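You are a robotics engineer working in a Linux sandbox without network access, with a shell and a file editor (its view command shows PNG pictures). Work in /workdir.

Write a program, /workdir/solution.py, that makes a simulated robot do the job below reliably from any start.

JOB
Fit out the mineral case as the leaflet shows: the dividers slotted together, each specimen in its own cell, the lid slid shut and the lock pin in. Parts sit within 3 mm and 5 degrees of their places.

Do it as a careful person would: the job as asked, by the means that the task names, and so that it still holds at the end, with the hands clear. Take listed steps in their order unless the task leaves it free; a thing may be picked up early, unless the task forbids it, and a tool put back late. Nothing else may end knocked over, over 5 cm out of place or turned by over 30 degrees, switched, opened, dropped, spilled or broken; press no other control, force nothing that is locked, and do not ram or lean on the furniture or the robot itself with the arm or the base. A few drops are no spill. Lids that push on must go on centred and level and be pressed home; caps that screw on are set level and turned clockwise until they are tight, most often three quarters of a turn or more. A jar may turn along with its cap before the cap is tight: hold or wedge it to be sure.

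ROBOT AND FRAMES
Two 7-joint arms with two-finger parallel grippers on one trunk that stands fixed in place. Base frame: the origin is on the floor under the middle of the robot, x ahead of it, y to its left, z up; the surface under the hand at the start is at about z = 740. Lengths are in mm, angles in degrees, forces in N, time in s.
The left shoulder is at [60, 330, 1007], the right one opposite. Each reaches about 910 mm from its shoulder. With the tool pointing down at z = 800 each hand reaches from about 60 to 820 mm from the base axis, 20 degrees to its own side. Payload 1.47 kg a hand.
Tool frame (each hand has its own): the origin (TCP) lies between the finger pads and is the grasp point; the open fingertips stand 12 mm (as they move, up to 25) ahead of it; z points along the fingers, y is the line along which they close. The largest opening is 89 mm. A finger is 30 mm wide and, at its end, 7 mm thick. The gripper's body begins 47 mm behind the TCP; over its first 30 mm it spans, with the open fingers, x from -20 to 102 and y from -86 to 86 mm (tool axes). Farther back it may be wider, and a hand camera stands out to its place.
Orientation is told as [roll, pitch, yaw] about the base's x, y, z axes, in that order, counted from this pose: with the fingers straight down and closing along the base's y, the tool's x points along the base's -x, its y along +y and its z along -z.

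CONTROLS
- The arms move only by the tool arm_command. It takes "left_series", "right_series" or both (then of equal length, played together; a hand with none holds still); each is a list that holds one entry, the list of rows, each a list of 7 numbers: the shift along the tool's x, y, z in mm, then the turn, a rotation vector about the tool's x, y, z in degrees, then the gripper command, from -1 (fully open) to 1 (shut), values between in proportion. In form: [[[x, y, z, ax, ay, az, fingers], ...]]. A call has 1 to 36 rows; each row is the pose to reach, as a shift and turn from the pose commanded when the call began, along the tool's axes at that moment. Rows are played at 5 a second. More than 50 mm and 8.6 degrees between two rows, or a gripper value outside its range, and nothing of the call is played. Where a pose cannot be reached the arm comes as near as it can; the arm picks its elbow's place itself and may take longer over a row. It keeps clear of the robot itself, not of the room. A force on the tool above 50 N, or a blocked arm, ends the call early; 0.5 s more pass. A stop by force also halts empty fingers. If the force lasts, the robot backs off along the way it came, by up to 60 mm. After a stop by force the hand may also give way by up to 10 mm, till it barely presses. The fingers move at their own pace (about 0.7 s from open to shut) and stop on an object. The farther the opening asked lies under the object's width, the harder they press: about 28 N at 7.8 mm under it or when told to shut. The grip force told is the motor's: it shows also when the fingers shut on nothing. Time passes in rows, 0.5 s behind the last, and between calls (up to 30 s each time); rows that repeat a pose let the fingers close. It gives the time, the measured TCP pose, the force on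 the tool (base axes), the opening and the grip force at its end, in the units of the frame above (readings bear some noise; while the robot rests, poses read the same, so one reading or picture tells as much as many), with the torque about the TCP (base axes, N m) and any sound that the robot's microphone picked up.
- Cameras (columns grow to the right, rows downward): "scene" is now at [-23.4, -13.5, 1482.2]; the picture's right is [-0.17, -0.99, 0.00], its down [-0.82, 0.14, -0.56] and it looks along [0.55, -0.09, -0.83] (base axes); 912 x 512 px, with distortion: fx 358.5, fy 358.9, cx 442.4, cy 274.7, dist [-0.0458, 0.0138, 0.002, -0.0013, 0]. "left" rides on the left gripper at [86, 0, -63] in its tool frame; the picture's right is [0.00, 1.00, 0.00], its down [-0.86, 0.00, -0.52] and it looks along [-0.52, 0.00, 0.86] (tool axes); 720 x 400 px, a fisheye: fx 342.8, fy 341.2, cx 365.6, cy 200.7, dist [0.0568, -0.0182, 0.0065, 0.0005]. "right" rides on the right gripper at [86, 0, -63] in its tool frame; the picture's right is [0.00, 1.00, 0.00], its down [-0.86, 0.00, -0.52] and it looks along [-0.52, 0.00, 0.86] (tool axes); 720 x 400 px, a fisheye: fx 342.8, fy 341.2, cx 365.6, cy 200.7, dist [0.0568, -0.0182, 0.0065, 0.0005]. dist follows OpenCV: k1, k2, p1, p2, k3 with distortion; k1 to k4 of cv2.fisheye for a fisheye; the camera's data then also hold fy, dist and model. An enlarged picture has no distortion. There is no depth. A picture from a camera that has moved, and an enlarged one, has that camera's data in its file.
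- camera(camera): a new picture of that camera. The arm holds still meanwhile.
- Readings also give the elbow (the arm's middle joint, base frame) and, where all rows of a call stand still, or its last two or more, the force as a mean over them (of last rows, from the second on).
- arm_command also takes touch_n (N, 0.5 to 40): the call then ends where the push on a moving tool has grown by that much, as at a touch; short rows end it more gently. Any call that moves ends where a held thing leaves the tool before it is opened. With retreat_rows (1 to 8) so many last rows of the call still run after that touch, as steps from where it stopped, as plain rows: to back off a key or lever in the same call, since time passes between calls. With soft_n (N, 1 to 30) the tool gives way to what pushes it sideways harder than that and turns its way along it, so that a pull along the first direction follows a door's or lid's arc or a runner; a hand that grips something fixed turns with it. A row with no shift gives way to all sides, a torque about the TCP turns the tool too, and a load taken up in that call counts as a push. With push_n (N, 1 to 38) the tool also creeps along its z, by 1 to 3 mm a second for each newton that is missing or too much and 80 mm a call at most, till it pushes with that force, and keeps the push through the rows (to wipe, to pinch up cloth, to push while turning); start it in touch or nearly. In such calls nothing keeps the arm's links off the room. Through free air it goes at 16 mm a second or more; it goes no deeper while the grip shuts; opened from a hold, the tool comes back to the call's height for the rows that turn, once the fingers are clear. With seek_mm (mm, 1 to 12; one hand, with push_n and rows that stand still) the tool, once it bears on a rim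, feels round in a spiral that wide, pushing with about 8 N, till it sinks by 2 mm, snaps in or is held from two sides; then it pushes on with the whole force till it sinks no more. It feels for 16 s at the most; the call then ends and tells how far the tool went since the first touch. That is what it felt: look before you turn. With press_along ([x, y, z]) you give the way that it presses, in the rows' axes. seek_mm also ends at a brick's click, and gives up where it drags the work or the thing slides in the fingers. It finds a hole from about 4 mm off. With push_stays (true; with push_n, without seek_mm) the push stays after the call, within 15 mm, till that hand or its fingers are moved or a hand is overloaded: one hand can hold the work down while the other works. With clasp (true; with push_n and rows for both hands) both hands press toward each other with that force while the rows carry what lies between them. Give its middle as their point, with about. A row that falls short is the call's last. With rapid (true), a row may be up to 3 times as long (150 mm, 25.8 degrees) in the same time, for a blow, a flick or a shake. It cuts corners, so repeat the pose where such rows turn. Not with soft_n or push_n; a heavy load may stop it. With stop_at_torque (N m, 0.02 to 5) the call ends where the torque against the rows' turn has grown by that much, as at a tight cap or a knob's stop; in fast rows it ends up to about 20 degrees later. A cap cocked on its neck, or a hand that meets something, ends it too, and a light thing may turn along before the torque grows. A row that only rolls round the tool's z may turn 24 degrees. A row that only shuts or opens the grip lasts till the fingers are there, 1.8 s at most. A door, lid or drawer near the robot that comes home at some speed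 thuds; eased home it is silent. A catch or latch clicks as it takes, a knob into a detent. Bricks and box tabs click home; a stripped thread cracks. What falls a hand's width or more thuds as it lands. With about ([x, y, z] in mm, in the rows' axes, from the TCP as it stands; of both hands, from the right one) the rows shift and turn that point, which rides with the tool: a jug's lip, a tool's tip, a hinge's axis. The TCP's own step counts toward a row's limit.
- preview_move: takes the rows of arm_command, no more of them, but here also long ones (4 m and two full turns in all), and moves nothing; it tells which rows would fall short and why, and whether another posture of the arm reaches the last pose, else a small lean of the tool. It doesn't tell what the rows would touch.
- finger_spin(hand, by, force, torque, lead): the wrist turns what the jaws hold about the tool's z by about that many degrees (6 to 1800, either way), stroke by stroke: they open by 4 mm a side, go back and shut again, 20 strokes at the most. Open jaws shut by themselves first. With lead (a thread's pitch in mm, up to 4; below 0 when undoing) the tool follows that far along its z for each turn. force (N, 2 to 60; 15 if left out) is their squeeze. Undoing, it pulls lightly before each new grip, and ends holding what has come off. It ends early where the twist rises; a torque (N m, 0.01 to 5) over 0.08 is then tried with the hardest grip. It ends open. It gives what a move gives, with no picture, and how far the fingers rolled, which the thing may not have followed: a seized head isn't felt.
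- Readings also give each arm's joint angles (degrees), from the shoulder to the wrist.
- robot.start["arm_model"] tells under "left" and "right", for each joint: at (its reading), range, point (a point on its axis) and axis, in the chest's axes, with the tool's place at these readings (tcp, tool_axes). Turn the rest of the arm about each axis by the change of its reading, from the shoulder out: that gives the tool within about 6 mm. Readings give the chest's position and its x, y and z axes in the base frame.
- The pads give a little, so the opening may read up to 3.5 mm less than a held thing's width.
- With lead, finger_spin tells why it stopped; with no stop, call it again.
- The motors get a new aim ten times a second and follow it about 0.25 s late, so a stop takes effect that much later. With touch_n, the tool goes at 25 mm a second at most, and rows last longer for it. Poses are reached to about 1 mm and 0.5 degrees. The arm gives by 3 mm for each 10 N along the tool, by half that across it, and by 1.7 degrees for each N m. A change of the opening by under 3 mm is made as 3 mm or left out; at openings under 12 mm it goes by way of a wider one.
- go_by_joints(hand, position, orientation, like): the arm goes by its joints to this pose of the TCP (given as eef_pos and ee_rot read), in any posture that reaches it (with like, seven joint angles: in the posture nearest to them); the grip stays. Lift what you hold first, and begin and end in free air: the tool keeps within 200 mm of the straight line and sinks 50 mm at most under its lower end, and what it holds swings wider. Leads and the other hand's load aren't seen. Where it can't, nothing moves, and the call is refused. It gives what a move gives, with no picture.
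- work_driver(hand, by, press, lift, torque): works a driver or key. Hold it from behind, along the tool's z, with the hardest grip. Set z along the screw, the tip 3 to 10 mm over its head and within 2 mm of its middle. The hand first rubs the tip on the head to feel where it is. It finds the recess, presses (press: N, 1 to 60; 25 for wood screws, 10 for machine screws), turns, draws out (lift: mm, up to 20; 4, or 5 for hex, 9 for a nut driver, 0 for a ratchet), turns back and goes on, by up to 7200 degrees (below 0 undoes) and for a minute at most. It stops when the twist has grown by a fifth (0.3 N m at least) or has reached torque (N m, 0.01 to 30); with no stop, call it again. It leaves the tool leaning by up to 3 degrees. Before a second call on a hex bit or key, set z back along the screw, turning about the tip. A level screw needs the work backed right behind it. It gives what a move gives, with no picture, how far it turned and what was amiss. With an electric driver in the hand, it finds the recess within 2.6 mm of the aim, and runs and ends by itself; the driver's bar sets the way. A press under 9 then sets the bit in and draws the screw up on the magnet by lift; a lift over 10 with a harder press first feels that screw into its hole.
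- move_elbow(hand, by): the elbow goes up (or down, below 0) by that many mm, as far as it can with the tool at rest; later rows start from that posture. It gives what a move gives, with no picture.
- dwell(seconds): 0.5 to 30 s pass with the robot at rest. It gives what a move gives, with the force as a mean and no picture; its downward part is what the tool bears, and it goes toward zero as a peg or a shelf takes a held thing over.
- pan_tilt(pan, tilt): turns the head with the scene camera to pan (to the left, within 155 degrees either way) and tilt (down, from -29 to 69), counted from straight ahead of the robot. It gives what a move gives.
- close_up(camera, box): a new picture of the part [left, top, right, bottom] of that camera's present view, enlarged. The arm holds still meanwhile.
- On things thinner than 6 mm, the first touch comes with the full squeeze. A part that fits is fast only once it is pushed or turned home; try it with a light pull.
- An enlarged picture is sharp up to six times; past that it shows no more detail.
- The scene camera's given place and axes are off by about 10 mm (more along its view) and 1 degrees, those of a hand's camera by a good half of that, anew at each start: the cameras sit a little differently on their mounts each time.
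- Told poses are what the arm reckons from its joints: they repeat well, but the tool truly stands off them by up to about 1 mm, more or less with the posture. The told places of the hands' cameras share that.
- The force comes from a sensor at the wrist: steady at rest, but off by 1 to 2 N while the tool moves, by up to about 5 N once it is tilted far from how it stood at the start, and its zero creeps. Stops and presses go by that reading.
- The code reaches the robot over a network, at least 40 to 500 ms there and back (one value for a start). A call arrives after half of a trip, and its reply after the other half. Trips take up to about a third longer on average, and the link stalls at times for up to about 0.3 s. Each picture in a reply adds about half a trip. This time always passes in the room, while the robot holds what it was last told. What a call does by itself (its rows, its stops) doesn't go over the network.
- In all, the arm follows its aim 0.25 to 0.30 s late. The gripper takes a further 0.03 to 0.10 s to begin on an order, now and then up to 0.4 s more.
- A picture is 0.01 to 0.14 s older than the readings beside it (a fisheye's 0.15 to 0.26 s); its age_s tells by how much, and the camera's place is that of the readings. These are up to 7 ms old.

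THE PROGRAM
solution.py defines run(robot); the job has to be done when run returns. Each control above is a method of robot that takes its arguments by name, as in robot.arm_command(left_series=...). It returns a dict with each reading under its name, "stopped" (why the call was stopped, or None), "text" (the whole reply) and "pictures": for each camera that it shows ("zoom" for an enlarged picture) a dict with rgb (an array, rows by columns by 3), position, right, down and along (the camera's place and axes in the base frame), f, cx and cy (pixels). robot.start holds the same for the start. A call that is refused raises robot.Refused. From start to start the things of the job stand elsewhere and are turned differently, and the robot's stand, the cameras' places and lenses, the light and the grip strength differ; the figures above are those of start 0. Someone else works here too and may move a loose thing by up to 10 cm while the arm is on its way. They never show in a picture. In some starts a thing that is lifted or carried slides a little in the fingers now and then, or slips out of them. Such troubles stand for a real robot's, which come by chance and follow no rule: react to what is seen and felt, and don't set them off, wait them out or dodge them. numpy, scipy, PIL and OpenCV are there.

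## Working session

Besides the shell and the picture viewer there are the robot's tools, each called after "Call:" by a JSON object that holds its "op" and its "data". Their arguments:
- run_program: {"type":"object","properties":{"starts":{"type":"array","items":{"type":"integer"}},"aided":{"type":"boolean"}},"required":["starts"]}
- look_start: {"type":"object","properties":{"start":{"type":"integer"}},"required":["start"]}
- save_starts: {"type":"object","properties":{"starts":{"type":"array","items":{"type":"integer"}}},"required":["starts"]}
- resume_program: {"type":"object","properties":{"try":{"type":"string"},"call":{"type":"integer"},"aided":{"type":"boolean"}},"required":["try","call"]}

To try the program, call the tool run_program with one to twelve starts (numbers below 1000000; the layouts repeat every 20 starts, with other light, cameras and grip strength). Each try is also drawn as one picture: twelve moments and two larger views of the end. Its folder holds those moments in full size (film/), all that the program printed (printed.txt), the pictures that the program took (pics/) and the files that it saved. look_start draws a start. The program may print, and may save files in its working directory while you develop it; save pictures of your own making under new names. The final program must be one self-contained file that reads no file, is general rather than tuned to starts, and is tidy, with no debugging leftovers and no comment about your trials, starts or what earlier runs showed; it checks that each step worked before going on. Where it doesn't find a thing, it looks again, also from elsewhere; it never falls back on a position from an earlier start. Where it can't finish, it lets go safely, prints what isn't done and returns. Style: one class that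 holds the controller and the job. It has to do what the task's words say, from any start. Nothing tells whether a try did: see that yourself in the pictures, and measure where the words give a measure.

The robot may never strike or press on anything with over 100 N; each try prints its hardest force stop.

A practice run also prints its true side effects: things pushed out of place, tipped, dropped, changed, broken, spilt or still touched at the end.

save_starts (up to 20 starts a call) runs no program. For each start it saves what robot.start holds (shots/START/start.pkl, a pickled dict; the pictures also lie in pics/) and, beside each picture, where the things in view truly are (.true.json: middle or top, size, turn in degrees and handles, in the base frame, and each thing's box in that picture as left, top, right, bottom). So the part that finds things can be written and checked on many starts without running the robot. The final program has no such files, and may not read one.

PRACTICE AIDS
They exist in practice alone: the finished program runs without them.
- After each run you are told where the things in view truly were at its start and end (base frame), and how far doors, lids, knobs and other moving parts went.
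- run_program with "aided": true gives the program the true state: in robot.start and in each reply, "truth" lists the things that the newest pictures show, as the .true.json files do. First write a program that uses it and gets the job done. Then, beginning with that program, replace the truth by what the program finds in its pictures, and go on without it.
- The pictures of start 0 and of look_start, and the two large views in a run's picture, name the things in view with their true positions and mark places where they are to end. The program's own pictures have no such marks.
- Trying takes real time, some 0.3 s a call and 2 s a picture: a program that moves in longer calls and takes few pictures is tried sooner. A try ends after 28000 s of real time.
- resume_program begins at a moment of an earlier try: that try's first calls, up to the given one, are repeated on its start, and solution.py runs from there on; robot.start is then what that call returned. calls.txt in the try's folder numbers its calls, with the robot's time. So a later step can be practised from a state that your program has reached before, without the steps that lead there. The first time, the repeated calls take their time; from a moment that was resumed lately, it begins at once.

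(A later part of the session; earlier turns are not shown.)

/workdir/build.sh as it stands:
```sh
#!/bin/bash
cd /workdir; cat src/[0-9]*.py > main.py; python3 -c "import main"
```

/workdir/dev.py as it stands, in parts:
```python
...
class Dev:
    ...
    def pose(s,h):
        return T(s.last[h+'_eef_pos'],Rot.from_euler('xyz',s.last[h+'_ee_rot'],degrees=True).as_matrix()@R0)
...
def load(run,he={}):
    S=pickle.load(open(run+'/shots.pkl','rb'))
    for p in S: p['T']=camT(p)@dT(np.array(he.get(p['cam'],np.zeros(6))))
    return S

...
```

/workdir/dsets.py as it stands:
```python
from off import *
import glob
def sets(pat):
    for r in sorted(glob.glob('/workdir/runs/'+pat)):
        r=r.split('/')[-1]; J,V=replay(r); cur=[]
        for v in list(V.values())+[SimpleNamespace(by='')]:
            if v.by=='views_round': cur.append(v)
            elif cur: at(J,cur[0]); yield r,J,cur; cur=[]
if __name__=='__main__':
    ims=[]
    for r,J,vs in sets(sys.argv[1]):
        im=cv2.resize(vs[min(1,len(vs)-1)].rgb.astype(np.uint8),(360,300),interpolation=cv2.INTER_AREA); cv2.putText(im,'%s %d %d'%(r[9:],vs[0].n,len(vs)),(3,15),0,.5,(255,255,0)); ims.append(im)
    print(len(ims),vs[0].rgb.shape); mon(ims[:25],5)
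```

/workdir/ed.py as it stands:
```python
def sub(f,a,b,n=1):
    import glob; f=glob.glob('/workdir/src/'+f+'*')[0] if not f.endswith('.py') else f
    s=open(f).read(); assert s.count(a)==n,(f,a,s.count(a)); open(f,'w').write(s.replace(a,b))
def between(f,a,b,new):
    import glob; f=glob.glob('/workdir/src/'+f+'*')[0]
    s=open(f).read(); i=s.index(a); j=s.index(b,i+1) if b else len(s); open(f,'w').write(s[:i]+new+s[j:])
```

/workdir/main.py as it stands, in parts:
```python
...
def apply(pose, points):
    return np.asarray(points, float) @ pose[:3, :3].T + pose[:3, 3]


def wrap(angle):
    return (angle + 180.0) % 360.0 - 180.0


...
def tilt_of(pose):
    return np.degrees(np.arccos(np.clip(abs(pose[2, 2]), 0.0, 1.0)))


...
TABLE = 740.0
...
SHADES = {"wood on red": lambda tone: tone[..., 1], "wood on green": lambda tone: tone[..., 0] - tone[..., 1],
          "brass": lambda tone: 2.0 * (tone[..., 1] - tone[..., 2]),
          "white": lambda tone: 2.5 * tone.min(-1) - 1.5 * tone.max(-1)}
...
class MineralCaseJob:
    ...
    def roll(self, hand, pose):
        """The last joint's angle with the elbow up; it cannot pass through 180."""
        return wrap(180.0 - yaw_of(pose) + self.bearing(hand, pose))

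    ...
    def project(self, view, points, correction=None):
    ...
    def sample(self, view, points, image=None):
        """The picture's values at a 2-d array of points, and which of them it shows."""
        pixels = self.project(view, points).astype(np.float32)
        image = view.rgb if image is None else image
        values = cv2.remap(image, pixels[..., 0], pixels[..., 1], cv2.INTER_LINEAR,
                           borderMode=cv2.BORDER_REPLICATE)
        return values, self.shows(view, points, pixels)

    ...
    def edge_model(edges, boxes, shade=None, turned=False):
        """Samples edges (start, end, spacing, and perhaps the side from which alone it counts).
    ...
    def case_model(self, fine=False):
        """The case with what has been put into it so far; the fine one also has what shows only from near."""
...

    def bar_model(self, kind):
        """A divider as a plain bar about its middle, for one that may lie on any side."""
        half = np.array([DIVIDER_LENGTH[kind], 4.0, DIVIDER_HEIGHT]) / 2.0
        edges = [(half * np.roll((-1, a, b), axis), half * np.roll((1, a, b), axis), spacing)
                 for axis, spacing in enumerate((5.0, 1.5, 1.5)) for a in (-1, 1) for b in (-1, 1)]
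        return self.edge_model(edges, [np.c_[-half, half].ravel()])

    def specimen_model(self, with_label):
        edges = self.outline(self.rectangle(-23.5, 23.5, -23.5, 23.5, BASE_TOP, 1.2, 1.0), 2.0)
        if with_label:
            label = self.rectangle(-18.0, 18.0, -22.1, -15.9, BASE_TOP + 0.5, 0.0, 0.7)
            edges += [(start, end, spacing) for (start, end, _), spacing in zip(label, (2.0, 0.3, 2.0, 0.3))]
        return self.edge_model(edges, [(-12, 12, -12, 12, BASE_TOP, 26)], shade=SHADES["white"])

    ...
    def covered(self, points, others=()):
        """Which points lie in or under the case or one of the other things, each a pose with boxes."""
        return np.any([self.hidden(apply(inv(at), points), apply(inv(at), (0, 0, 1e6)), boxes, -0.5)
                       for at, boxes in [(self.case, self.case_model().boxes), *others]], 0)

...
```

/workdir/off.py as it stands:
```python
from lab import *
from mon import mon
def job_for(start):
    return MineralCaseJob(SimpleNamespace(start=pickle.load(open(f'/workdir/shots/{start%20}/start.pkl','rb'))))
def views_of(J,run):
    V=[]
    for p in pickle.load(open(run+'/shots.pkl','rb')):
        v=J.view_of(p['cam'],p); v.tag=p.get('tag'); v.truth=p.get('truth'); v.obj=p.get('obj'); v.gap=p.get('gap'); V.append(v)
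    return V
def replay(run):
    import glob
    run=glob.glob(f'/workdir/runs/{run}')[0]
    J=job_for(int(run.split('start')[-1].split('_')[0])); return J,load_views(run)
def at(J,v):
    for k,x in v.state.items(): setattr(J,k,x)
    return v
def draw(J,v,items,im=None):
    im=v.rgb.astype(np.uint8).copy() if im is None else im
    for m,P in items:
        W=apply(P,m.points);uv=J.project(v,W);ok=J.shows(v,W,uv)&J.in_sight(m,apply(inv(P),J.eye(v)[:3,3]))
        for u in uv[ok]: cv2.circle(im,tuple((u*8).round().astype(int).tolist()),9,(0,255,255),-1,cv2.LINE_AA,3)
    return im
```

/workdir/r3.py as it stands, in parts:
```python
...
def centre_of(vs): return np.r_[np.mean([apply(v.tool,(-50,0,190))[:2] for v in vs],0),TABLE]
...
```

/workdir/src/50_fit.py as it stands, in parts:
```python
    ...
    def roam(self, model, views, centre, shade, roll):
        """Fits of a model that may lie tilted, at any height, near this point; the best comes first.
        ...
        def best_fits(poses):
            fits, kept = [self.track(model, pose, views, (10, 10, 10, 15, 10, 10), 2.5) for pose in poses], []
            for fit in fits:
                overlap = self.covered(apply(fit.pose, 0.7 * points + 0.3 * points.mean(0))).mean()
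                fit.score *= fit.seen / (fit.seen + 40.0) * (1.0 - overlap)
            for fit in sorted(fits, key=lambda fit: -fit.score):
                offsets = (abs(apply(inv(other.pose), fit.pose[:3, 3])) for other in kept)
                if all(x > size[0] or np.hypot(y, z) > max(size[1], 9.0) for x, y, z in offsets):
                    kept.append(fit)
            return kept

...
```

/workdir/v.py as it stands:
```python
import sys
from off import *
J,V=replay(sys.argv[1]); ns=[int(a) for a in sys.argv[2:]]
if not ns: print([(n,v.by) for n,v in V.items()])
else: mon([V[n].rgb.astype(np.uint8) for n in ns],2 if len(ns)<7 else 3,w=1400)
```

Call:
{"op": "run_program", "data": {"starts": [2,9,17,6], "aided": true}}

```text
start 2: the program ran to its end; ended at 405 s after 191 calls; force stops 0; side effects: none; picture: runs/026_start2/film.png
truly, at the start (base frame, mm): mineral case middle [574.0, -147.0, 765.0], turned -8.0 degrees; short divider middle [438.0, -431.0, 757.0], turned -88.0 degrees; short divider middle [468.0, -430.0, 757.0], turned -88.0 degrees; short divider middle [498.0, -429.0, 757.0], turned -88.0 degrees; long divider middle [528.0, -428.0, 757.0], turned -88.0 degrees; long divider middle [558.0, -427.0, 757.0], turned -88.0 degrees; pyrite specimen middle [599.0, 356.0, 755.0], turned 179.0 degrees; malachite specimen middle [592.0, 83.0, 755.0], turned -162.0 degrees; quartz specimen middle [638.0, 5.0, 755.0], turned -91.0 degrees; garnet specimen middle [423.0, 360.0, 753.0], turned 27.0 degrees; lapis specimen middle [611.0, 233.0, 754.0], turned -24.0 degrees; calcite specimen middle [635.0, 162.0, 753.0], turned -89.0 degrees; obsidian specimen middle [739.0, 335.0, 755.0], turned -160.0 degrees; sulphur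 specimen middle [691.0, 69.0, 755.0], turned -179.0 degrees; amethyst specimen middle [494.0, 126.0, 755.0], turned 95.0 degrees; galena specimen middle [509.0, 367.0, 754.0], turned 151.0 degrees
truly, at the end (base frame, mm): mineral case middle [574.0, -147.0, 765.0], turned -8.0 degrees; short divider middle [437.0, -431.0, 757.0], turned -88.0 degrees; short divider middle [467.0, -430.0, 757.0], turned -88.0 degrees; short divider middle [497.0, -429.0, 757.0], turned -88.0 degrees; long divider middle [535.0, -431.0, 755.0], turned -88.0 degrees; long divider middle [558.0, -427.0, 757.0], turned -88.0 degrees; pyrite specimen middle [599.0, 356.0, 755.0], turned 179.0 degrees; malachite specimen middle [592.0, 83.0, 755.0], turned -162.0 degrees; quartz specimen middle [638.0, 5.0, 755.0], turned -91.0 degrees; garnet specimen middle [423.0, 360.0, 753.0], turned 27.0 degrees; lapis specimen middle [611.0, 233.0, 754.0], turned -24.0 degrees; calcite specimen middle [635.0, 162.0, 753.0], turned -89.0 degrees; obsidian specimen middle [739.0, 335.0, 755.0], turned -160.0 degrees; sulphur specimen middle [691.0, 69.0, 755.0], turned -179.0 degrees; amethyst specimen middle [494.0, 126.0, 755.0], turned 95.0 degrees; galena specimen middle [509.0, 367.0, 754.0], turned 151.0 degrees
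seat_divider(0,): it was lost on the way.
seat_divider(0,): the fingers met something on their way down.
seat_divider(0,): the fingers met something on their way down.
seat_divider(0,): the fingers met something on their way down.
seat_divider(0,): the fingers met something on their way down.
Not done: divider 1, divider 2, divider 3, divider 4, divider 5, pyrite, malachite, quartz, garnet, lapis, calcite, obsidian, sulphur, amethyst, galena, rhodonite, amazonite, the lid, the pin

start 9: the program ran to its end; ended at 872 s after 540 calls; force stops 0; side effects: none; picture: runs/026_start9/film.png
truly, at the start (base frame, mm): mineral case middle [469.0, -219.0, 765.0], turned -90.0 degrees; short divider middle [264.0, -481.0, 757.0], turned -91.0 degrees; short divider middle [294.0, -481.0, 757.0], turned -91.0 degrees; short divider middle [324.0, -482.0, 757.0], turned -91.0 degrees; long divider middle [354.0, -483.0, 757.0], turned -91.0 degrees; long divider middle [384.0, -483.0, 757.0], turned -91.0 degrees; pyrite specimen middle [313.0, -40.0, 755.0], turned 166.0 degrees; malachite specimen middle [619.0, 146.0, 755.0], turned -45.0 degrees; quartz specimen middle [278.0, 44.0, 755.0], turned 107.0 degrees; garnet specimen middle [313.0, -181.0, 753.0], turned -137.0 degrees; lapis specimen middle [277.0, -296.0, 754.0], turned -73.0 degrees; calcite specimen middle [534.0, 96.0, 753.0], turned -57.0 degrees; obsidian specimen middle [421.0, -46.0, 755.0], turned 57.0 degrees; sulphur specimen middle [545.0, 315.0, 755.0], turned -4.0 degrees; amethyst specimen middle [629.0, 275.0, 755.0], turned 56.0 degrees; galena specimen middle [609.0, -140.0, 754.0], turned -175.0 degrees
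truly, at the end (base frame, mm): mineral case middle [471.0, -218.0, 765.0], turned -90.0 degrees; short divider middle [471.0, -268.0, 757.0], turned 0.0 degrees; short divider middle [471.0, -161.0, 757.0], turned 0.0 degrees; short divider middle [471.0, -215.0, 757.0], turned 0.0 degrees; long divider middle [444.0, -215.0, 757.0], turned 90.0 degrees; long divider middle [498.0, -214.0, 757.0], turned 90.0 degrees; pyrite specimen middle [525.0, -134.0, 762.0], turned -90.0 degrees; malachite specimen middle [525.0, -188.0, 762.0], turned -90.0 degrees; quartz specimen middle [273.0, 49.0, 755.0], turned 91.0 degrees; garnet specimen middle [498.0, -258.0, 780.0], turned -61.0 degrees; lapis specimen middle [471.0, -134.0, 761.0], turned -90.0 degrees; calcite specimen middle [471.0, -189.0, 760.0], turned -90.0 degrees; obsidian specimen middle [470.0, -232.0, 773.0], turned -90.0 degrees; sulphur specimen middle [537.0, 94.0, 755.0], turned -10.0 degrees; amethyst specimen middle [629.0, 275.0, 755.0], turned 56.0 degrees; galena specimen middle [609.0, -140.0, 754.0], turned -175.0 degrees
place_specimen('sulphur',): it does not go into its cell.
place_specimen('sulphur',): it does not go into its cell.
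place_specimen('sulphur',): it does not go into its cell.
place_specimen('sulphur',): it does not go into its cell.
place_specimen('sulphur',): it does not go into its cell.
Not done: sulphur, amethyst, galena, rhodonite, amazonite, the lid, the pin

start 17: the program ran to its end; ended at 948 s after 496 calls; force stops 0; side effects: none; picture: runs/026_start17/film.png
truly, at the start (base frame, mm): mineral case middle [493.0, -201.0, 765.0], turned -95.0 degrees; short divider middle [326.0, -496.0, 757.0], turned -87.0 degrees; short divider middle [356.0, -494.0, 757.0], turned -87.0 degrees; short divider middle [386.0, -492.0, 757.0], turned -87.0 degrees; long divider middle [416.0, -491.0, 757.0], turned -87.0 degrees; long divider middle [446.0, -489.0, 757.0], turned -87.0 degrees; pyrite specimen middle [563.0, 322.0, 755.0], turned 120.0 degrees; malachite specimen middle [350.0, -18.0, 755.0], turned 135.0 degrees; quartz specimen middle [548.0, 127.0, 755.0], turned -64.0 degrees; garnet specimen middle [448.0, 6.0, 753.0], turned 157.0 degrees; lapis specimen middle [367.0, 216.0, 754.0], turned -133.0 degrees; calcite specimen middle [569.0, 48.0, 753.0], turned -86.0 degrees; obsidian specimen middle [472.0, 280.0, 755.0], turned -110.0 degrees; sulphur specimen middle [670.0, 118.0, 755.0], turned -155.0 degrees; amethyst specimen middle [647.0, -182.0, 755.0], turned 76.0 degrees; galena specimen middle [431.0, 90.0, 754.0], turned -145.0 degrees
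truly, at the end (base frame, mm): mineral case middle [492.0, -201.0, 765.0], turned -95.0 degrees; short divider middle [488.0, -252.0, 757.0], turned -5.0 degrees; short divider middle [492.0, -198.0, 757.0], turned -5.0 degrees; short divider middle [497.0, -144.0, 757.0], turned -5.0 degrees; long divider middle [465.0, -196.0, 757.0], turned 85.0 degrees; long divider middle [519.0, -200.0, 757.0], turned 85.0 degrees; pyrite specimen middle [528.0, 202.0, 756.0], turned -151.0 degrees; malachite specimen middle [512.0, -159.0, 782.0], turned -101.0 degrees; quartz specimen middle [513.0, 78.0, 755.0], turned -2.0 degrees; garnet specimen middle [534.0, -225.0, 780.0], turned -103.0 degrees; lapis specimen middle [399.0, 1.0, 756.0], turned 65.0 degrees; calcite specimen middle [552.0, -36.0, 753.0], turned -86.0 degrees; obsidian specimen middle [477.0, 283.0, 755.0], turned -122.0 degrees; sulphur specimen middle [640.0, 126.0, 755.0], turned -172.0 degrees; amethyst specimen middle [498.0, -120.0, 782.0], turned -154.0 degrees; galena specimen middle [441.0, -168.0, 761.0], turned -95.0 degrees
Not done: the lid, the pin

start 6: the program ran to its end; ended at 710 s after 439 calls; force stops 0; side effects: none; picture: runs/026_start6/film.png
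truly, at the start (base frame, mm): mineral case middle [503.0, -223.0, 765.0], turned -90.0 degrees; short divider middle [314.0, -504.0, 757.0], turned -85.0 degrees; short divider middle [343.0, -501.0, 757.0], turned -85.0 degrees; short divider middle [373.0, -499.0, 757.0], turned -85.0 degrees; long divider middle [403.0, -496.0, 757.0], turned -85.0 degrees; long divider middle [433.0, -493.0, 757.0], turned -85.0 degrees; pyrite specimen middle [501.0, 234.0, 755.0], turned -89.0 degrees; malachite specimen middle [377.0, 268.0, 755.0], turned -37.0 degrees; quartz specimen middle [451.0, 122.0, 755.0], turned -41.0 degrees; garnet specimen middle [435.0, -15.0, 753.0], turned -14.0 degrees; lapis specimen middle [336.0, -200.0, 754.0], turned -166.0 degrees; calcite specimen middle [519.0, 13.0, 753.0], turned -86.0 degrees; obsidian specimen middle [353.0, 109.0, 755.0], turned 149.0 degrees; sulphur specimen middle [347.0, -128.0, 755.0], turned 179.0 degrees; amethyst specimen middle [616.0, -38.0, 755.0], turned -28.0 degrees; galena specimen middle [588.0, 164.0, 754.0], turned -114.0 degrees
truly, at the end (base frame, mm): mineral case middle [504.0, -222.0, 765.0], turned -91.0 degrees; short divider middle [503.0, -273.0, 757.0], turned -1.0 degrees; short divider middle [505.0, -165.0, 757.0], turned -1.0 degrees; short divider middle [504.0, -219.0, 757.0], turned -1.0 degrees; long divider middle [477.0, -219.0, 757.0], turned 89.0 degrees; long divider middle [532.0, -219.0, 757.0], turned 89.0 degrees; pyrite specimen middle [559.0, -139.0, 762.0], turned -92.0 degrees; malachite specimen middle [558.0, -193.0, 762.0], turned -91.0 degrees; quartz specimen middle [558.0, -246.0, 762.0], turned -91.0 degrees; garnet specimen middle [495.0, -136.0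, 772.0], turned -1.0 degrees; lapis specimen middle [342.0, -203.0, 754.0], turned -168.0 degrees; calcite specimen middle [519.0, 13.0, 753.0], turned -86.0 degrees; obsidian specimen middle [353.0, 109.0, 755.0], turned 149.0 degrees; sulphur specimen middle [347.0, -128.0, 755.0], turned 179.0 degrees; amethyst specimen middle [616.0, -38.0, 755.0], turned -28.0 degrees; galena specimen middle [588.0, 164.0, 754.0], turned -114.0 degrees
place_specimen('lapis',): it does not go into its cell.
place_specimen('lapis',): it does not go into its cell.
place_specimen('lapis',): it does not go into its cell.
place_specimen('lapis',): it does not go into its cell.
place_specimen('lapis',): it does not go into its cell.
Not done: lapis, calcite, obsidian, sulphur, amethyst, galena, rhodonite, amazonite, the lid, the pin
```

```bash
cd /workdir && grep -nE "=====|ROAM|TROUBLE|DROP|left the tool|feel grasp|touch_n=5|find inspect" runs/026_start2/log.txt | sed -E 's/ q\[[^]]*\]//' | cut -c1-250 | head -40; python3 v.py 026_start2 | tr -d "'" | sed 's/([0-9]*, table_views), //g; s/([0-9]*, map_table), //g; s/([0-9]*, calibrate), //g'
```

```text
1:   ===== prepare () after call 0 real 0
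66:   ===== seat_divider (0,) after call 56 real 88
71:   find inspect (527.9 -427.8 747.8 | yaw 92.03 tilt 0.0) moved [0.7 0.1 0.8 0.  0.  0.5] score 1.00/158
73:#63 t98.4  right=7 touch_n=5.0 -> [528.2, -461.3, 779.0] [0.1, 0.1, 91.6] F[0.0, 0.1, 0.1]  gap 18.0  
74:   feel grasp left 0.0
77:#66 t102.8  right=15 -> [542.0, -398.2, 845.5] [0.1, 0.2, 106.9] F[-0.1, -0.5, 0.0]  gap 0.0 STOP stopped in row 5 (right hand): the held thing left the tool; the commanded pose is now the measured one 
78:   TROUBLE it was lost on the way
102:   ROAM [ 536. -430.  740.] 0.74/704 [ 558. -427.  757.] [-180.    0.  -88.]; 0.62/703 [ 535. -430.  756.] [ 91.  -0. -88.]; 0.50/689 [ 435. -458.  753.] [ 1. -2. 90.];
105:   find inspect (557.3 -426.9 747.8 | yaw 91.92 tilt 0.0) moved [ 0.1 -0.8  0.8  0.   0.   0.4] score 1.00/158
107:#96 t175.5  right=7 touch_n=5.0 -> [557.8, -460.4, 782.2] [0.1, 0.0, 91.9] F[-0.3, 0.2, 0.7]  gap 17.6 STOP stopped in row 7 (right hand): the force on the tool changed by as much as was asked; the commanded pose now lies on the row's line, as fa
108:   feel grasp left 3.5
109:   TROUBLE the fingers met something on their way down
133:   ROAM [ 536. -430.  740.] 0.75/703 [ 558. -426.  757.] [  0.   0. -88.]; 0.63/702 [ 535. -430.  755.] [-90.  -0. -88.]; 0.58/732 [ 438. -457.  757.] [174.   0. -88.];
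136:   find inspect (557.7 -426.8 747.9 | yaw 91.94 tilt 0.0) moved [ 0.2 -1.2  0.9  0.   0.   0.4] score 1.00/158
138:#126 t250.2  right=7 touch_n=5.0 -> [557.8, -460.5, 782.3] [0.0, 0.1, 91.8] F[0.0, 0.1, 0.6]  gap 18.0 STOP stopped in row 7 (right hand): the force on the tool changed by as much as was asked; the commanded pose now lies on the row's line, as fa
139:   feel grasp left 3.6
140:   TROUBLE the fingers met something on their way down
164:   ROAM [ 536. -430.  740.] 0.76/703 [ 558. -427.  758.] [-180.   -0.   92.]; 0.61/702 [ 535. -430.  756.] [-89.   0.  92.]; 0.59/653 [ 437. -404.  757.] [ 1. -0. 92.];
167:   find inspect (557.6 -426.8 747.7 | yaw 91.93 tilt 0.0) moved [ 0.1 -1.1  0.7  0.   0.   0.4] score 1.00/158
169:#156 t323.9  right=7 touch_n=5.0 -> [557.9, -460.1, 782.1] [0.0, 0.0, 91.7] F[-0.1, -0.1, 0.8]  gap 18.8 STOP stopped in row 7 (right hand): the force on the tool changed by as much as was asked; the commanded pose now lies on the row's line, as 
170:   feel grasp left 3.5
171:   TROUBLE the fingers met something on their way down
195:   ROAM [ 536. -430.  740.] 0.64/702 [ 535. -430.  756.] [91.  0. 92.]; 0.62/758 [ 556. -427.  758.] [168.  -0. -88.]; 0.60/656 [ 436. -404.  757.] [ -5.   0. -88.];
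198:   find inspect (557.1 -426.7 748.0 | yaw 91.94 tilt 0.0) moved [ 0.3 -0.6  1.   0.   0.   0.4] score 1.00/158
200:#186 t397.2  right=7 touch_n=5.0 -> [557.1, -461.0, 781.9] [0.2, 0.2, 92.0] F[0.0, -0.1, 0.7]  gap 18.4 STOP stopped in row 7 (right hand): the force on the tool changed by as much as was asked; the commanded pose now lies on the row's line, as f
201:   feel grasp left 3.2
202:   TROUBLE the fingers met something on their way down
[(49, prepare), (61, inspect), (82, views_round), (85, views_round), (88, views_round), (91, views_round), (94, inspect), (112, views_round), (115, views_round), (118, views_round), (121, views_round), (124, inspect), (142, views_round), (145, views_round), (148, views_round), (151, views_round), (154, inspect), (172, views_round), (175, views_round), (178, views_round), (181, views_round), (184, inspect), (191, run)]
```

```bash
cd /workdir && python3 v.py 026_start2 82 85 88 94
```

```text
(no output)
```

View /workdir/pics/a.png

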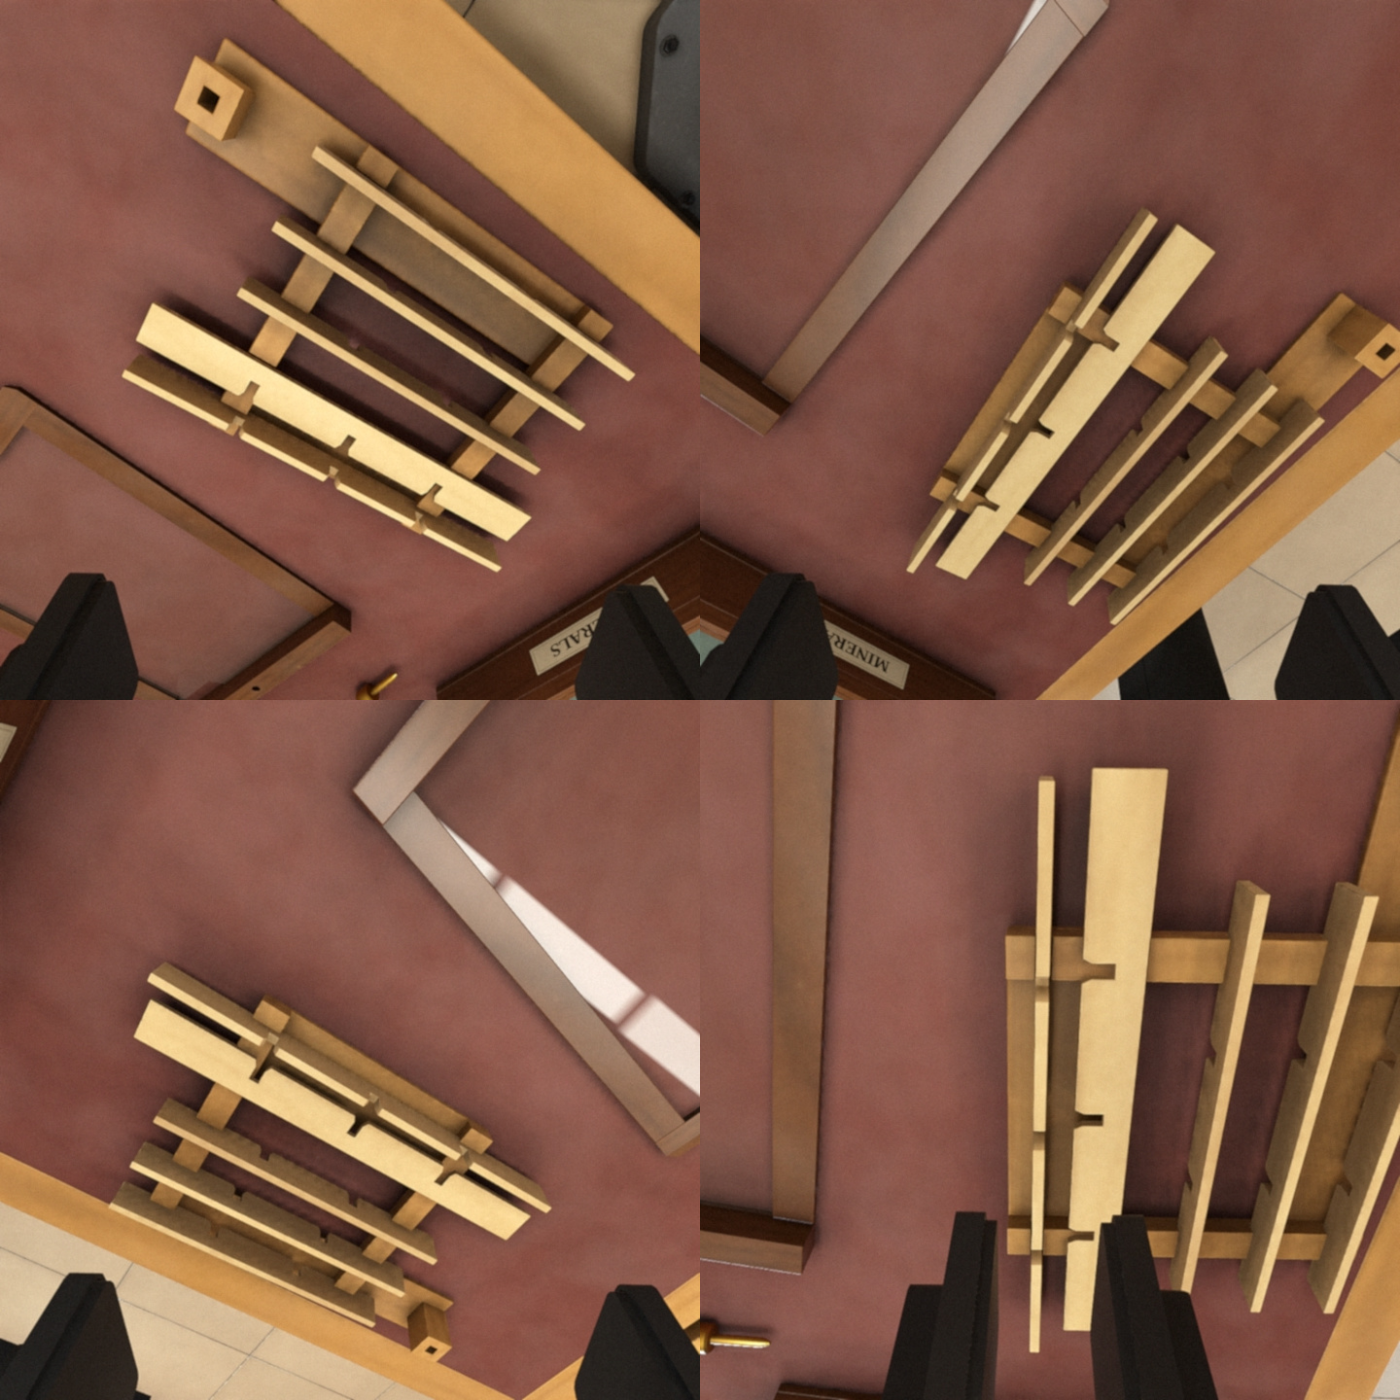

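```bash
cd /workdir && cat > r8.py <<'E'
from dsets import *
from r3 import centre_of
from multiprocessing import Pool
def work(a):
    res=[]
    for r,J,vs in sets(a):
        if vs[0].step[0]!='seat_divider': continue
        for v in vs: v.screens=v.screens[:1]+[(J.case,J.case_model().boxes)]
        kind=DIVIDER_SEATS[vs[0].step[1][0]][0]
        fits=J.roam(J.bar_model(kind),vs,centre_of(vs),SHADES['brass'],70.0)
        res.append(((r,vs[0].n),[(f.pose,f.score,f.seen) for f in fits[:6]]))
    return res
if __name__=='__main__':
    R={}
    for x in Pool(2).map(work,['023_start%d'%k for k in(1,3,5,8,12,19)]+['025_start5','025_start8','026_start2'],1): R.update(x)
    pickle.dump(R,open('roams.pkl','wb')); print(len(R))
E
time python3 r8.py
```

```text
35
real	6m12.520s
user	11m52.018s
sys	0m5.064s
```

```bash
cd /workdir && cat > r9.py <<'E'
from dsets import *
ims=[]
for r,J,vs in sets('026_start[169]*'):
    v=vs[0]; name=v.step[1][0] if v.step[1] else 'lid'
    T=[a for w in vs for a in w.truth if name in a['name']]
    if not T: 
        im=cv2.resize(v.rgb.astype(np.uint8),(280,280))
    else:
        c=np.array(T[-1]['centre']); best=min(vs,key=lambda w:norm(J.project(w,c)-np.array(w.rgb.shape[1::-1])/2)); u=J.project(best,c)
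        im=cv2.getRectSubPix(best.rgb,(330,330),tuple(map(float,u))).astype(np.uint8); im=cv2.resize(im,(280,280))
    cv2.putText(im,'%s %d %s'%(r[9:],v.n,name),(3,15),0,.5,(255,255,0)); ims.append(im)
print(len(ims)); mon(ims[:25],5)
E
python3 r9.py
```

```text
16
```

View /workdir/pics/a.png

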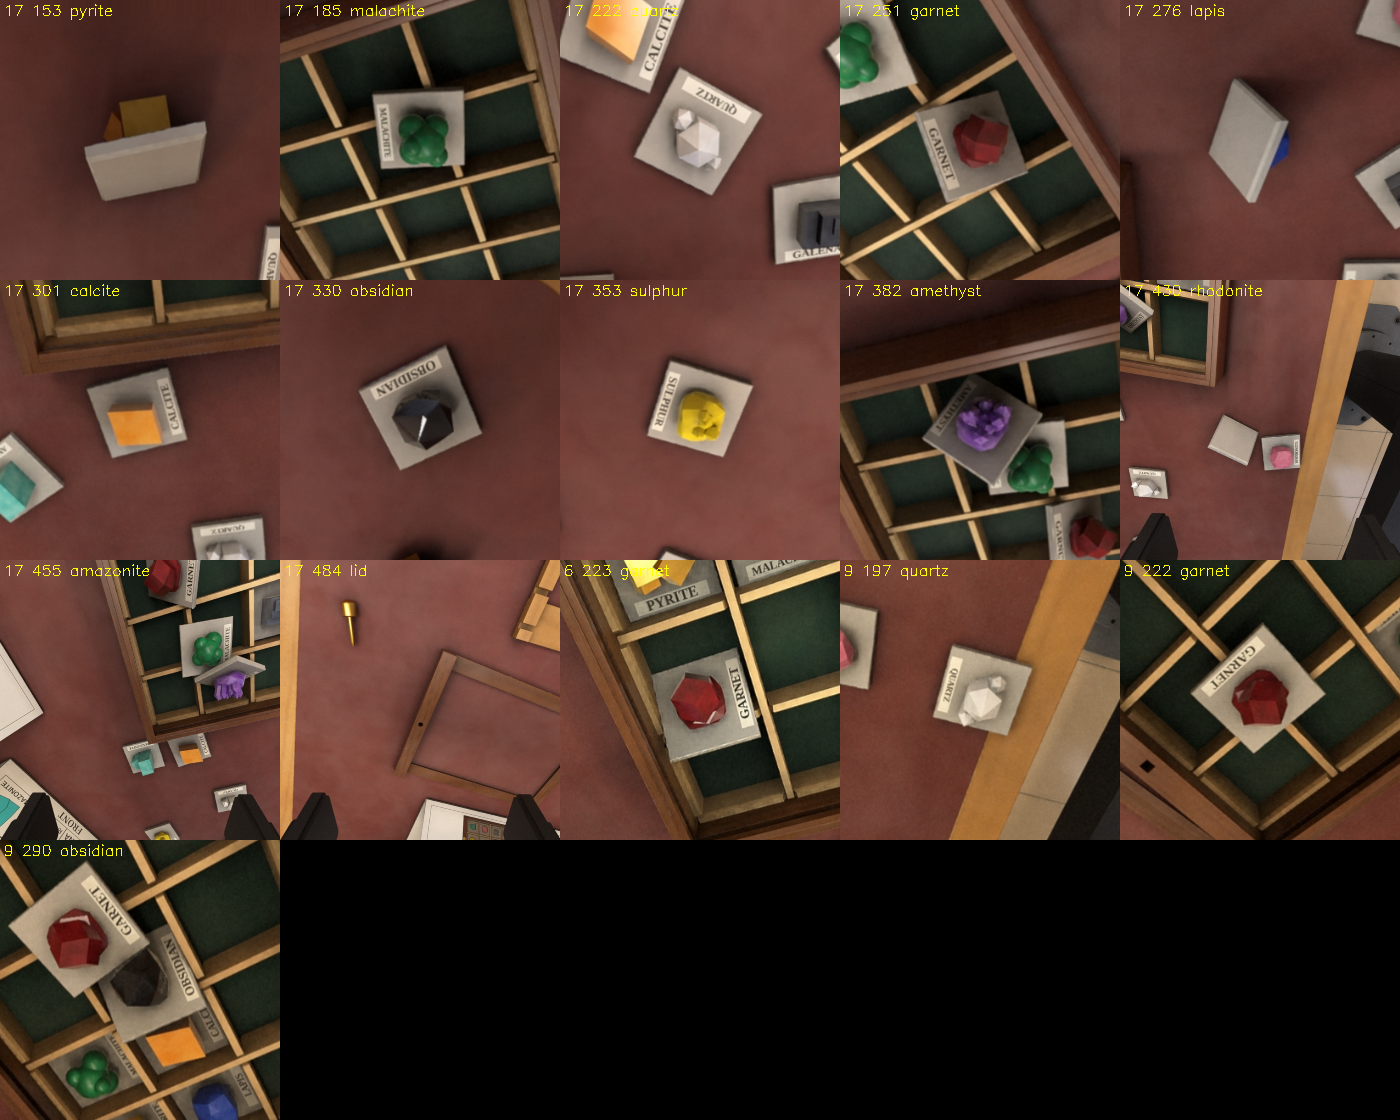

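```bash
cd /workdir
cat > r10.py <<'E'
from dsets import *
R=pickle.load(open('roams.pkl','rb'))
def tints(J,vs,P,kind,shade):
    half=DIVIDER_LENGTH[kind]/2; xs=np.linspace(4-half,half-4,48); tot=0;cnt=0
    for v in vs:
        im=shade(v.tone)-np.median(shade(v.tone)); im=np.clip(2*im/np.percentile(im,99),0,1)
        t,s=J.sample(v,apply(P,np.array([[(x,0,z) for x in xs] for z in(-6,0,6)])),im); tot=tot+t*s; cnt=cnt+s
    return (tot.sum(0)+.5)/(cnt.sum(0)+1)
for pat in ('023_*','025_*','026_start2'):
  for r,J,vs in sets(pat):
    if (r,vs[0].n) not in R: continue
    for v in vs: v.screens=v.screens[:1]+[(J.case,J.case_model().boxes)]
    kind=DIVIDER_SEATS[vs[0].step[1][0]][0]
    T={tuple(a['centre']):a['yaw'] for v in vs for a in v.truth if kind in a['name']}
    s=f'{r[2:3]+r[9:]} {vs[0].n} {kind[0]}: '
    for P,sc,seen in R[r,vs[0].n][:4]:
        d,a=min([(norm(P[:3,3]-c),abs(wrap(2*(y-np.degrees(np.arctan2(P[1,0],P[0,0])))))/2) for c,y in T.items()],default=(99,99))
        st=tilt_of(P)<4 and abs(P[2,3]-757)<2.5; t=tints(J,vs,P,kind,SHADES['brass'])
        s+=('T' if d<5 and a<4 else 'n' if d<25 and a<5 else 'x')+('s' if st else ' ')+'%.0f c%-3.0f  '%(100*sc,100*t.reshape(8,-1).mean(1).min())
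    print(s)
E
python3 r10.py
```

```text
31 72 l: Ts84 c91   Ts79 c92   xs61 c90   x 57 c34   
31 95 l: T 88 c95   Ts69 c88   x 67 c50   x 55 c81   
31 124 s: x 81 c92   x 76 c93   T 74 c94   T 54 c79   
31 147 s: T 82 c89   Ts82 c93   xs72 c92   n 54 c78   
31 170 s: T 81 c94   T 76 c91   xs72 c93   x 58 c66   
312 72 l: Ts84 c90   T 75 c94   x 53 c23   x 52 c32   
312 95 l: T 86 c84   T 80 c89   x 65 c51   x 57 c51   
312 118 s: xs82 c93   xs79 c95   x 77 c78   x 75 c79   
312 141 s: x 76 c77   x 76 c93   x 74 c73   x 61 c82   
319 72 l: Ts77 c91   T 76 c95   x 55 c41   x 52 c13   
319 95 l: T 75 c95   T 68 c94   x 60 c13   x 55 c49   
319 118 s: T 76 c94   x 66 c93   x 62 c70   x 60 c88   
319 141 s: T 79 c94   T 75 c94   Ts62 c94   x 61 c93   
319 164 s: x 71 c92   T 71 c93   T 70 c92   T 69 c89   
33 72 l: Ts78 c50   T 78 c91   xs67 c89   x 56 c11   
33 95 l: T 87 c95   xs67 c90   x 63 c7    n 53 c65   
33 118 s: T 86 c95   Ts85 c93   Ts76 c93   x 63 c92   
33 141 s: T 88 c92   Ts81 c94   T 75 c95   x 59 c92   
33 164 s: T 84 c93   T 79 c93   T 68 c94   x 64 c92   
35 72 l: Ts75 c90   T 72 c95   x 63 c88   x 54 c13   
38 81 l: T 82 c92   x 61 c85   x 47 c46   x 44 c49   
38 104 s: Ts80 c82   T 79 c84   Ts78 c79   xs74 c90   
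38 136 s: T 83 c82   x 66 c87   x 55 c48   x 47 c47   
55 83 l: Ts83 c87   T 80 c71   xs63 c50   n 60 c50   
55 151 l: T 84 c70   x 71 c39   x 63 c50   n 51 c37   
55 219 s: T 86 c93   x 47 c60   x 46 c60   x 46 c92   
58 83 l: T 87 c89   x 61 c51   x 49 c39   x 49 c26   
58 151 l: T 85 c86   x 60 c41   x 50 c53   n 45 c51   
58 203 l: T 69 c50   x 54 c46   x 52 c46   n 50 c52   
58 271 s: Ts66 c50   T 62 c75   x 54 c52   x 51 c41   
58 313 s: T 78 c84   Ts77 c50   x 73 c50   x 59 c55   
62 82 l: Ts73 c96   T 62 c96   xs61 c83   x 49 c35   
62 112 l: T 63 c96   T 60 c88   x 51 c35   x 49 c48   
62 142 l: Ts76 c96   T 61 c96   x 52 c91   x 46 c4    
62 172 l: T 63 c96   T 62 c90   x 52 c35   x 44 c14   
```

```bash
cd /workdir && python3 - <<'E'
from ed import *
between('40','    def bar_model(','    def specimen_model(','''    def block_model(self, *size):
        """A part as a plain block about its middle, for one that may lie on any side."""
        half = np.array(size) / 2.0
        edges = [(half * np.roll((-1, a, b), axis), half * np.roll((1, a, b), axis), np.clip(length / 20.0, 1.5, 5.0))
                 for axis, length in enumerate(size) for a in (-1, 1) for b in (-1, 1)]
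        return self.edge_model(edges, [np.c_[-half, half].ravel()])

''')
sub('50','''                overlap = self.covered(apply(fit.pose, 0.7 * points + 0.3 * points.mean(0))).mean()
                fit.score *= fit.seen / (fit.seen + 40.0) * (1.0 - overlap)
''','''                inside = apply(fit.pose, inner)
                tints = np.hstack([tint[shown] for tint, shown in map(self.sample, views, [inside[None]] * 4, shades)])
                fit.score *= (fit.seen / (fit.seen + 40.0) * (1.0 - self.covered(inside).mean())
                              * min(1.0, tints.sum() / (0.6 * len(tints) + 1.0)))
''')
E
cat ed.py; ./build.sh
cat > r11.py <<'E'
from dsets import *
from r3 import centre_of
from multiprocessing import Pool
def work(a):
    res=[]
    for r,J,vs in sets(a[0]):
        if vs[0].step[0]!='place_specimen' or vs[0].n%2!=a[1]: continue
        for v in vs: v.screens=v.screens[:1]+[(J.case,J.case_model().boxes)]
        name=vs[0].step[1][0]; t=time.time()
        fits=J.roam(J.block_model(47,47,4),vs,centre_of(vs),SHADES['white'],70.0)
        T={a['name'][:3]:a['centre'] for v in vs for a in v.truth if 'specimen' in a['name']}
        s=f'{r[9:]} {vs[0].n} {name[:3]} {len(vs)}v {time.time()-t:.0f}s: '
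        for f in fits[:7]:
            d,n=min((norm(f.pose[:3,3]-c),n) for n,c in T.items())
            s+='%s %.0f z%.0f t%.0f; '%((n.upper() if n==name[:3] else n) if d<16 else '-',100*f.score,f.pose[2,3]-TABLE,tilt_of(f.pose))
        print(s,flush=True); res.append(((r,vs[0].n),[(f.pose,f.score,f.seen) for f in fits[:8]]))
    return res
if __name__=='__main__':
    R={}
    for x in Pool(2).map(work,[('026_start[169]*',0),('026_start[169]*',1)],1): R.update(x)
    pickle.dump(R,open('roams2.pkl','wb'))
E
time python3 r11.py
```

```text
def sub(f,a,b,n=1):
    import glob; f=glob.glob('/workdir/src/'+f+'*')[0] if not f.endswith('.py') else f
    s=open(f).read(); assert s.count(a)==n,(f,a,s.count(a)); open(f,'w').write(s.replace(a,b))
def between(f,a,b,new):
    import glob; f=glob.glob('/workdir/src/'+f+'*')[0]
    s=open(f).read(); i=s.index(a); j=s.index(b,i+1) if b else len(s); open(f,'w').write(s[:i]+new+s[j:])
17 153 pyr 4v 13s: sul 74 z4 t0; qua 71 z4 t1; - 71 z4 t1; gar 69 z4 t1; cal 67 z4 t0; gal 65 z4 t0; PYR 63 z23 t63; 
17 222 qua 4v 13s: obs 76 z5 t1; sul 73 z4 t1; pyr 72 z23 t63; - 70 z5 t2; gal 65 z4 t0; QUA 63 z4 t0; - 57 z3 t0; 
17 185 mal 4v 14s: MAL 79 z31 t0; ame 73 z4 t0; - 68 z5 t1; gar 66 z5 t2; - 16 z26 t7; - 16 z24 t1; - 15 z33 t5; 
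17 276 lap 4v 14s: gal 81 z4 t1; mal 74 z31 t1; qua 70 z4 t1; cal 69 z5 t1; - 68 z4 t1; LAP 68 z22 t60; - 30 z56 t35; 
17 330 obs 4v 12s: sul 73 z4 t1; OBS 72 z5 t0; qua 72 z4 t0; pyr 62 z23 t63; gal 60 z4 t0; - 24 z27 t11; - 24 z34 t30; 
17 251 gar 4v 14s: ame 82 z4 t1; mal 81 z31 t1; - 44 z46 t70; GAR 25 z34 t13; - 21 z9 t1; - 19 z8 t1; - 19 z32 t2; 
17 382 ame 4v 15s: lap 74 z22 t60; cal 73 z5 t1; - 66 z4 t1; mal 61 z31 t1; - 36 z54 t32; - 27 z31 t1; - 23 z31 t18; 
17 301 cal 4v 14s: - 76 z4 t1; sul 75 z4 t1; CAL 72 z4 t1; qua 72 z4 t1; gal 67 z4 t1; mal 61 z31 t1; ame 55 z7 t2; 
17 430 rho 4v 14s: lap 78 z22 t59; - 76 z4 t1; qua 73 z5 t1; - 53 z83 t51; cal 50 z7 t6; - 47 z84 t86; - 44 z8 t16; 
17 353 sul 4v 14s: SUL 80 z5 t0; pyr 79 z23 t62; qua 69 z4 t0; obs 66 z5 t1; - 65 z4 t0; cal 59 z4 t1; - 50 z41 t50; 
9 222 gar 4v 15s: GAR 82 z31 t0; gal 54 z7 t8; mal 47 z30 t1; - 40 z7 t4; - 37 z13 t14; - 35 z11 t2; - 34 z18 t21; 
17 455 ama 4v 15s: qua 72 z5 t1; - 72 z5 t1; cal 66 z5 t0; mal 57 z32 t1; - 47 z68 t77; - 44 z30 t67; - 44 z6 t5; 
6 223 gar 4v 15s: sul 79 z4 t0; lap 74 z4 t0; ame 67 z5 t1; cal 63 z5 t0; mal 61 z26 t1; GAR 51 z38 t4; pyr 51 z21 t11; 
9 290 obs 4v 15s: gar 74 z30 t0; gal 74 z4 t1; pyr 63 z22 t12; mal 48 z19 t10; lap 48 z25 t6; OBS 48 z29 t24; - 44 z8 t1; 
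9 197 qua 4v 15s: QUA 83 z3 t0; - 75 z3 t0; obs 59 z4 t2; - 42 z25 t84; - 41 z16 t41; - 39 z15 t37; - 38 z5 t12; 
real	1m53.855s
user	3m26.712s
sys	0m2.343s
```

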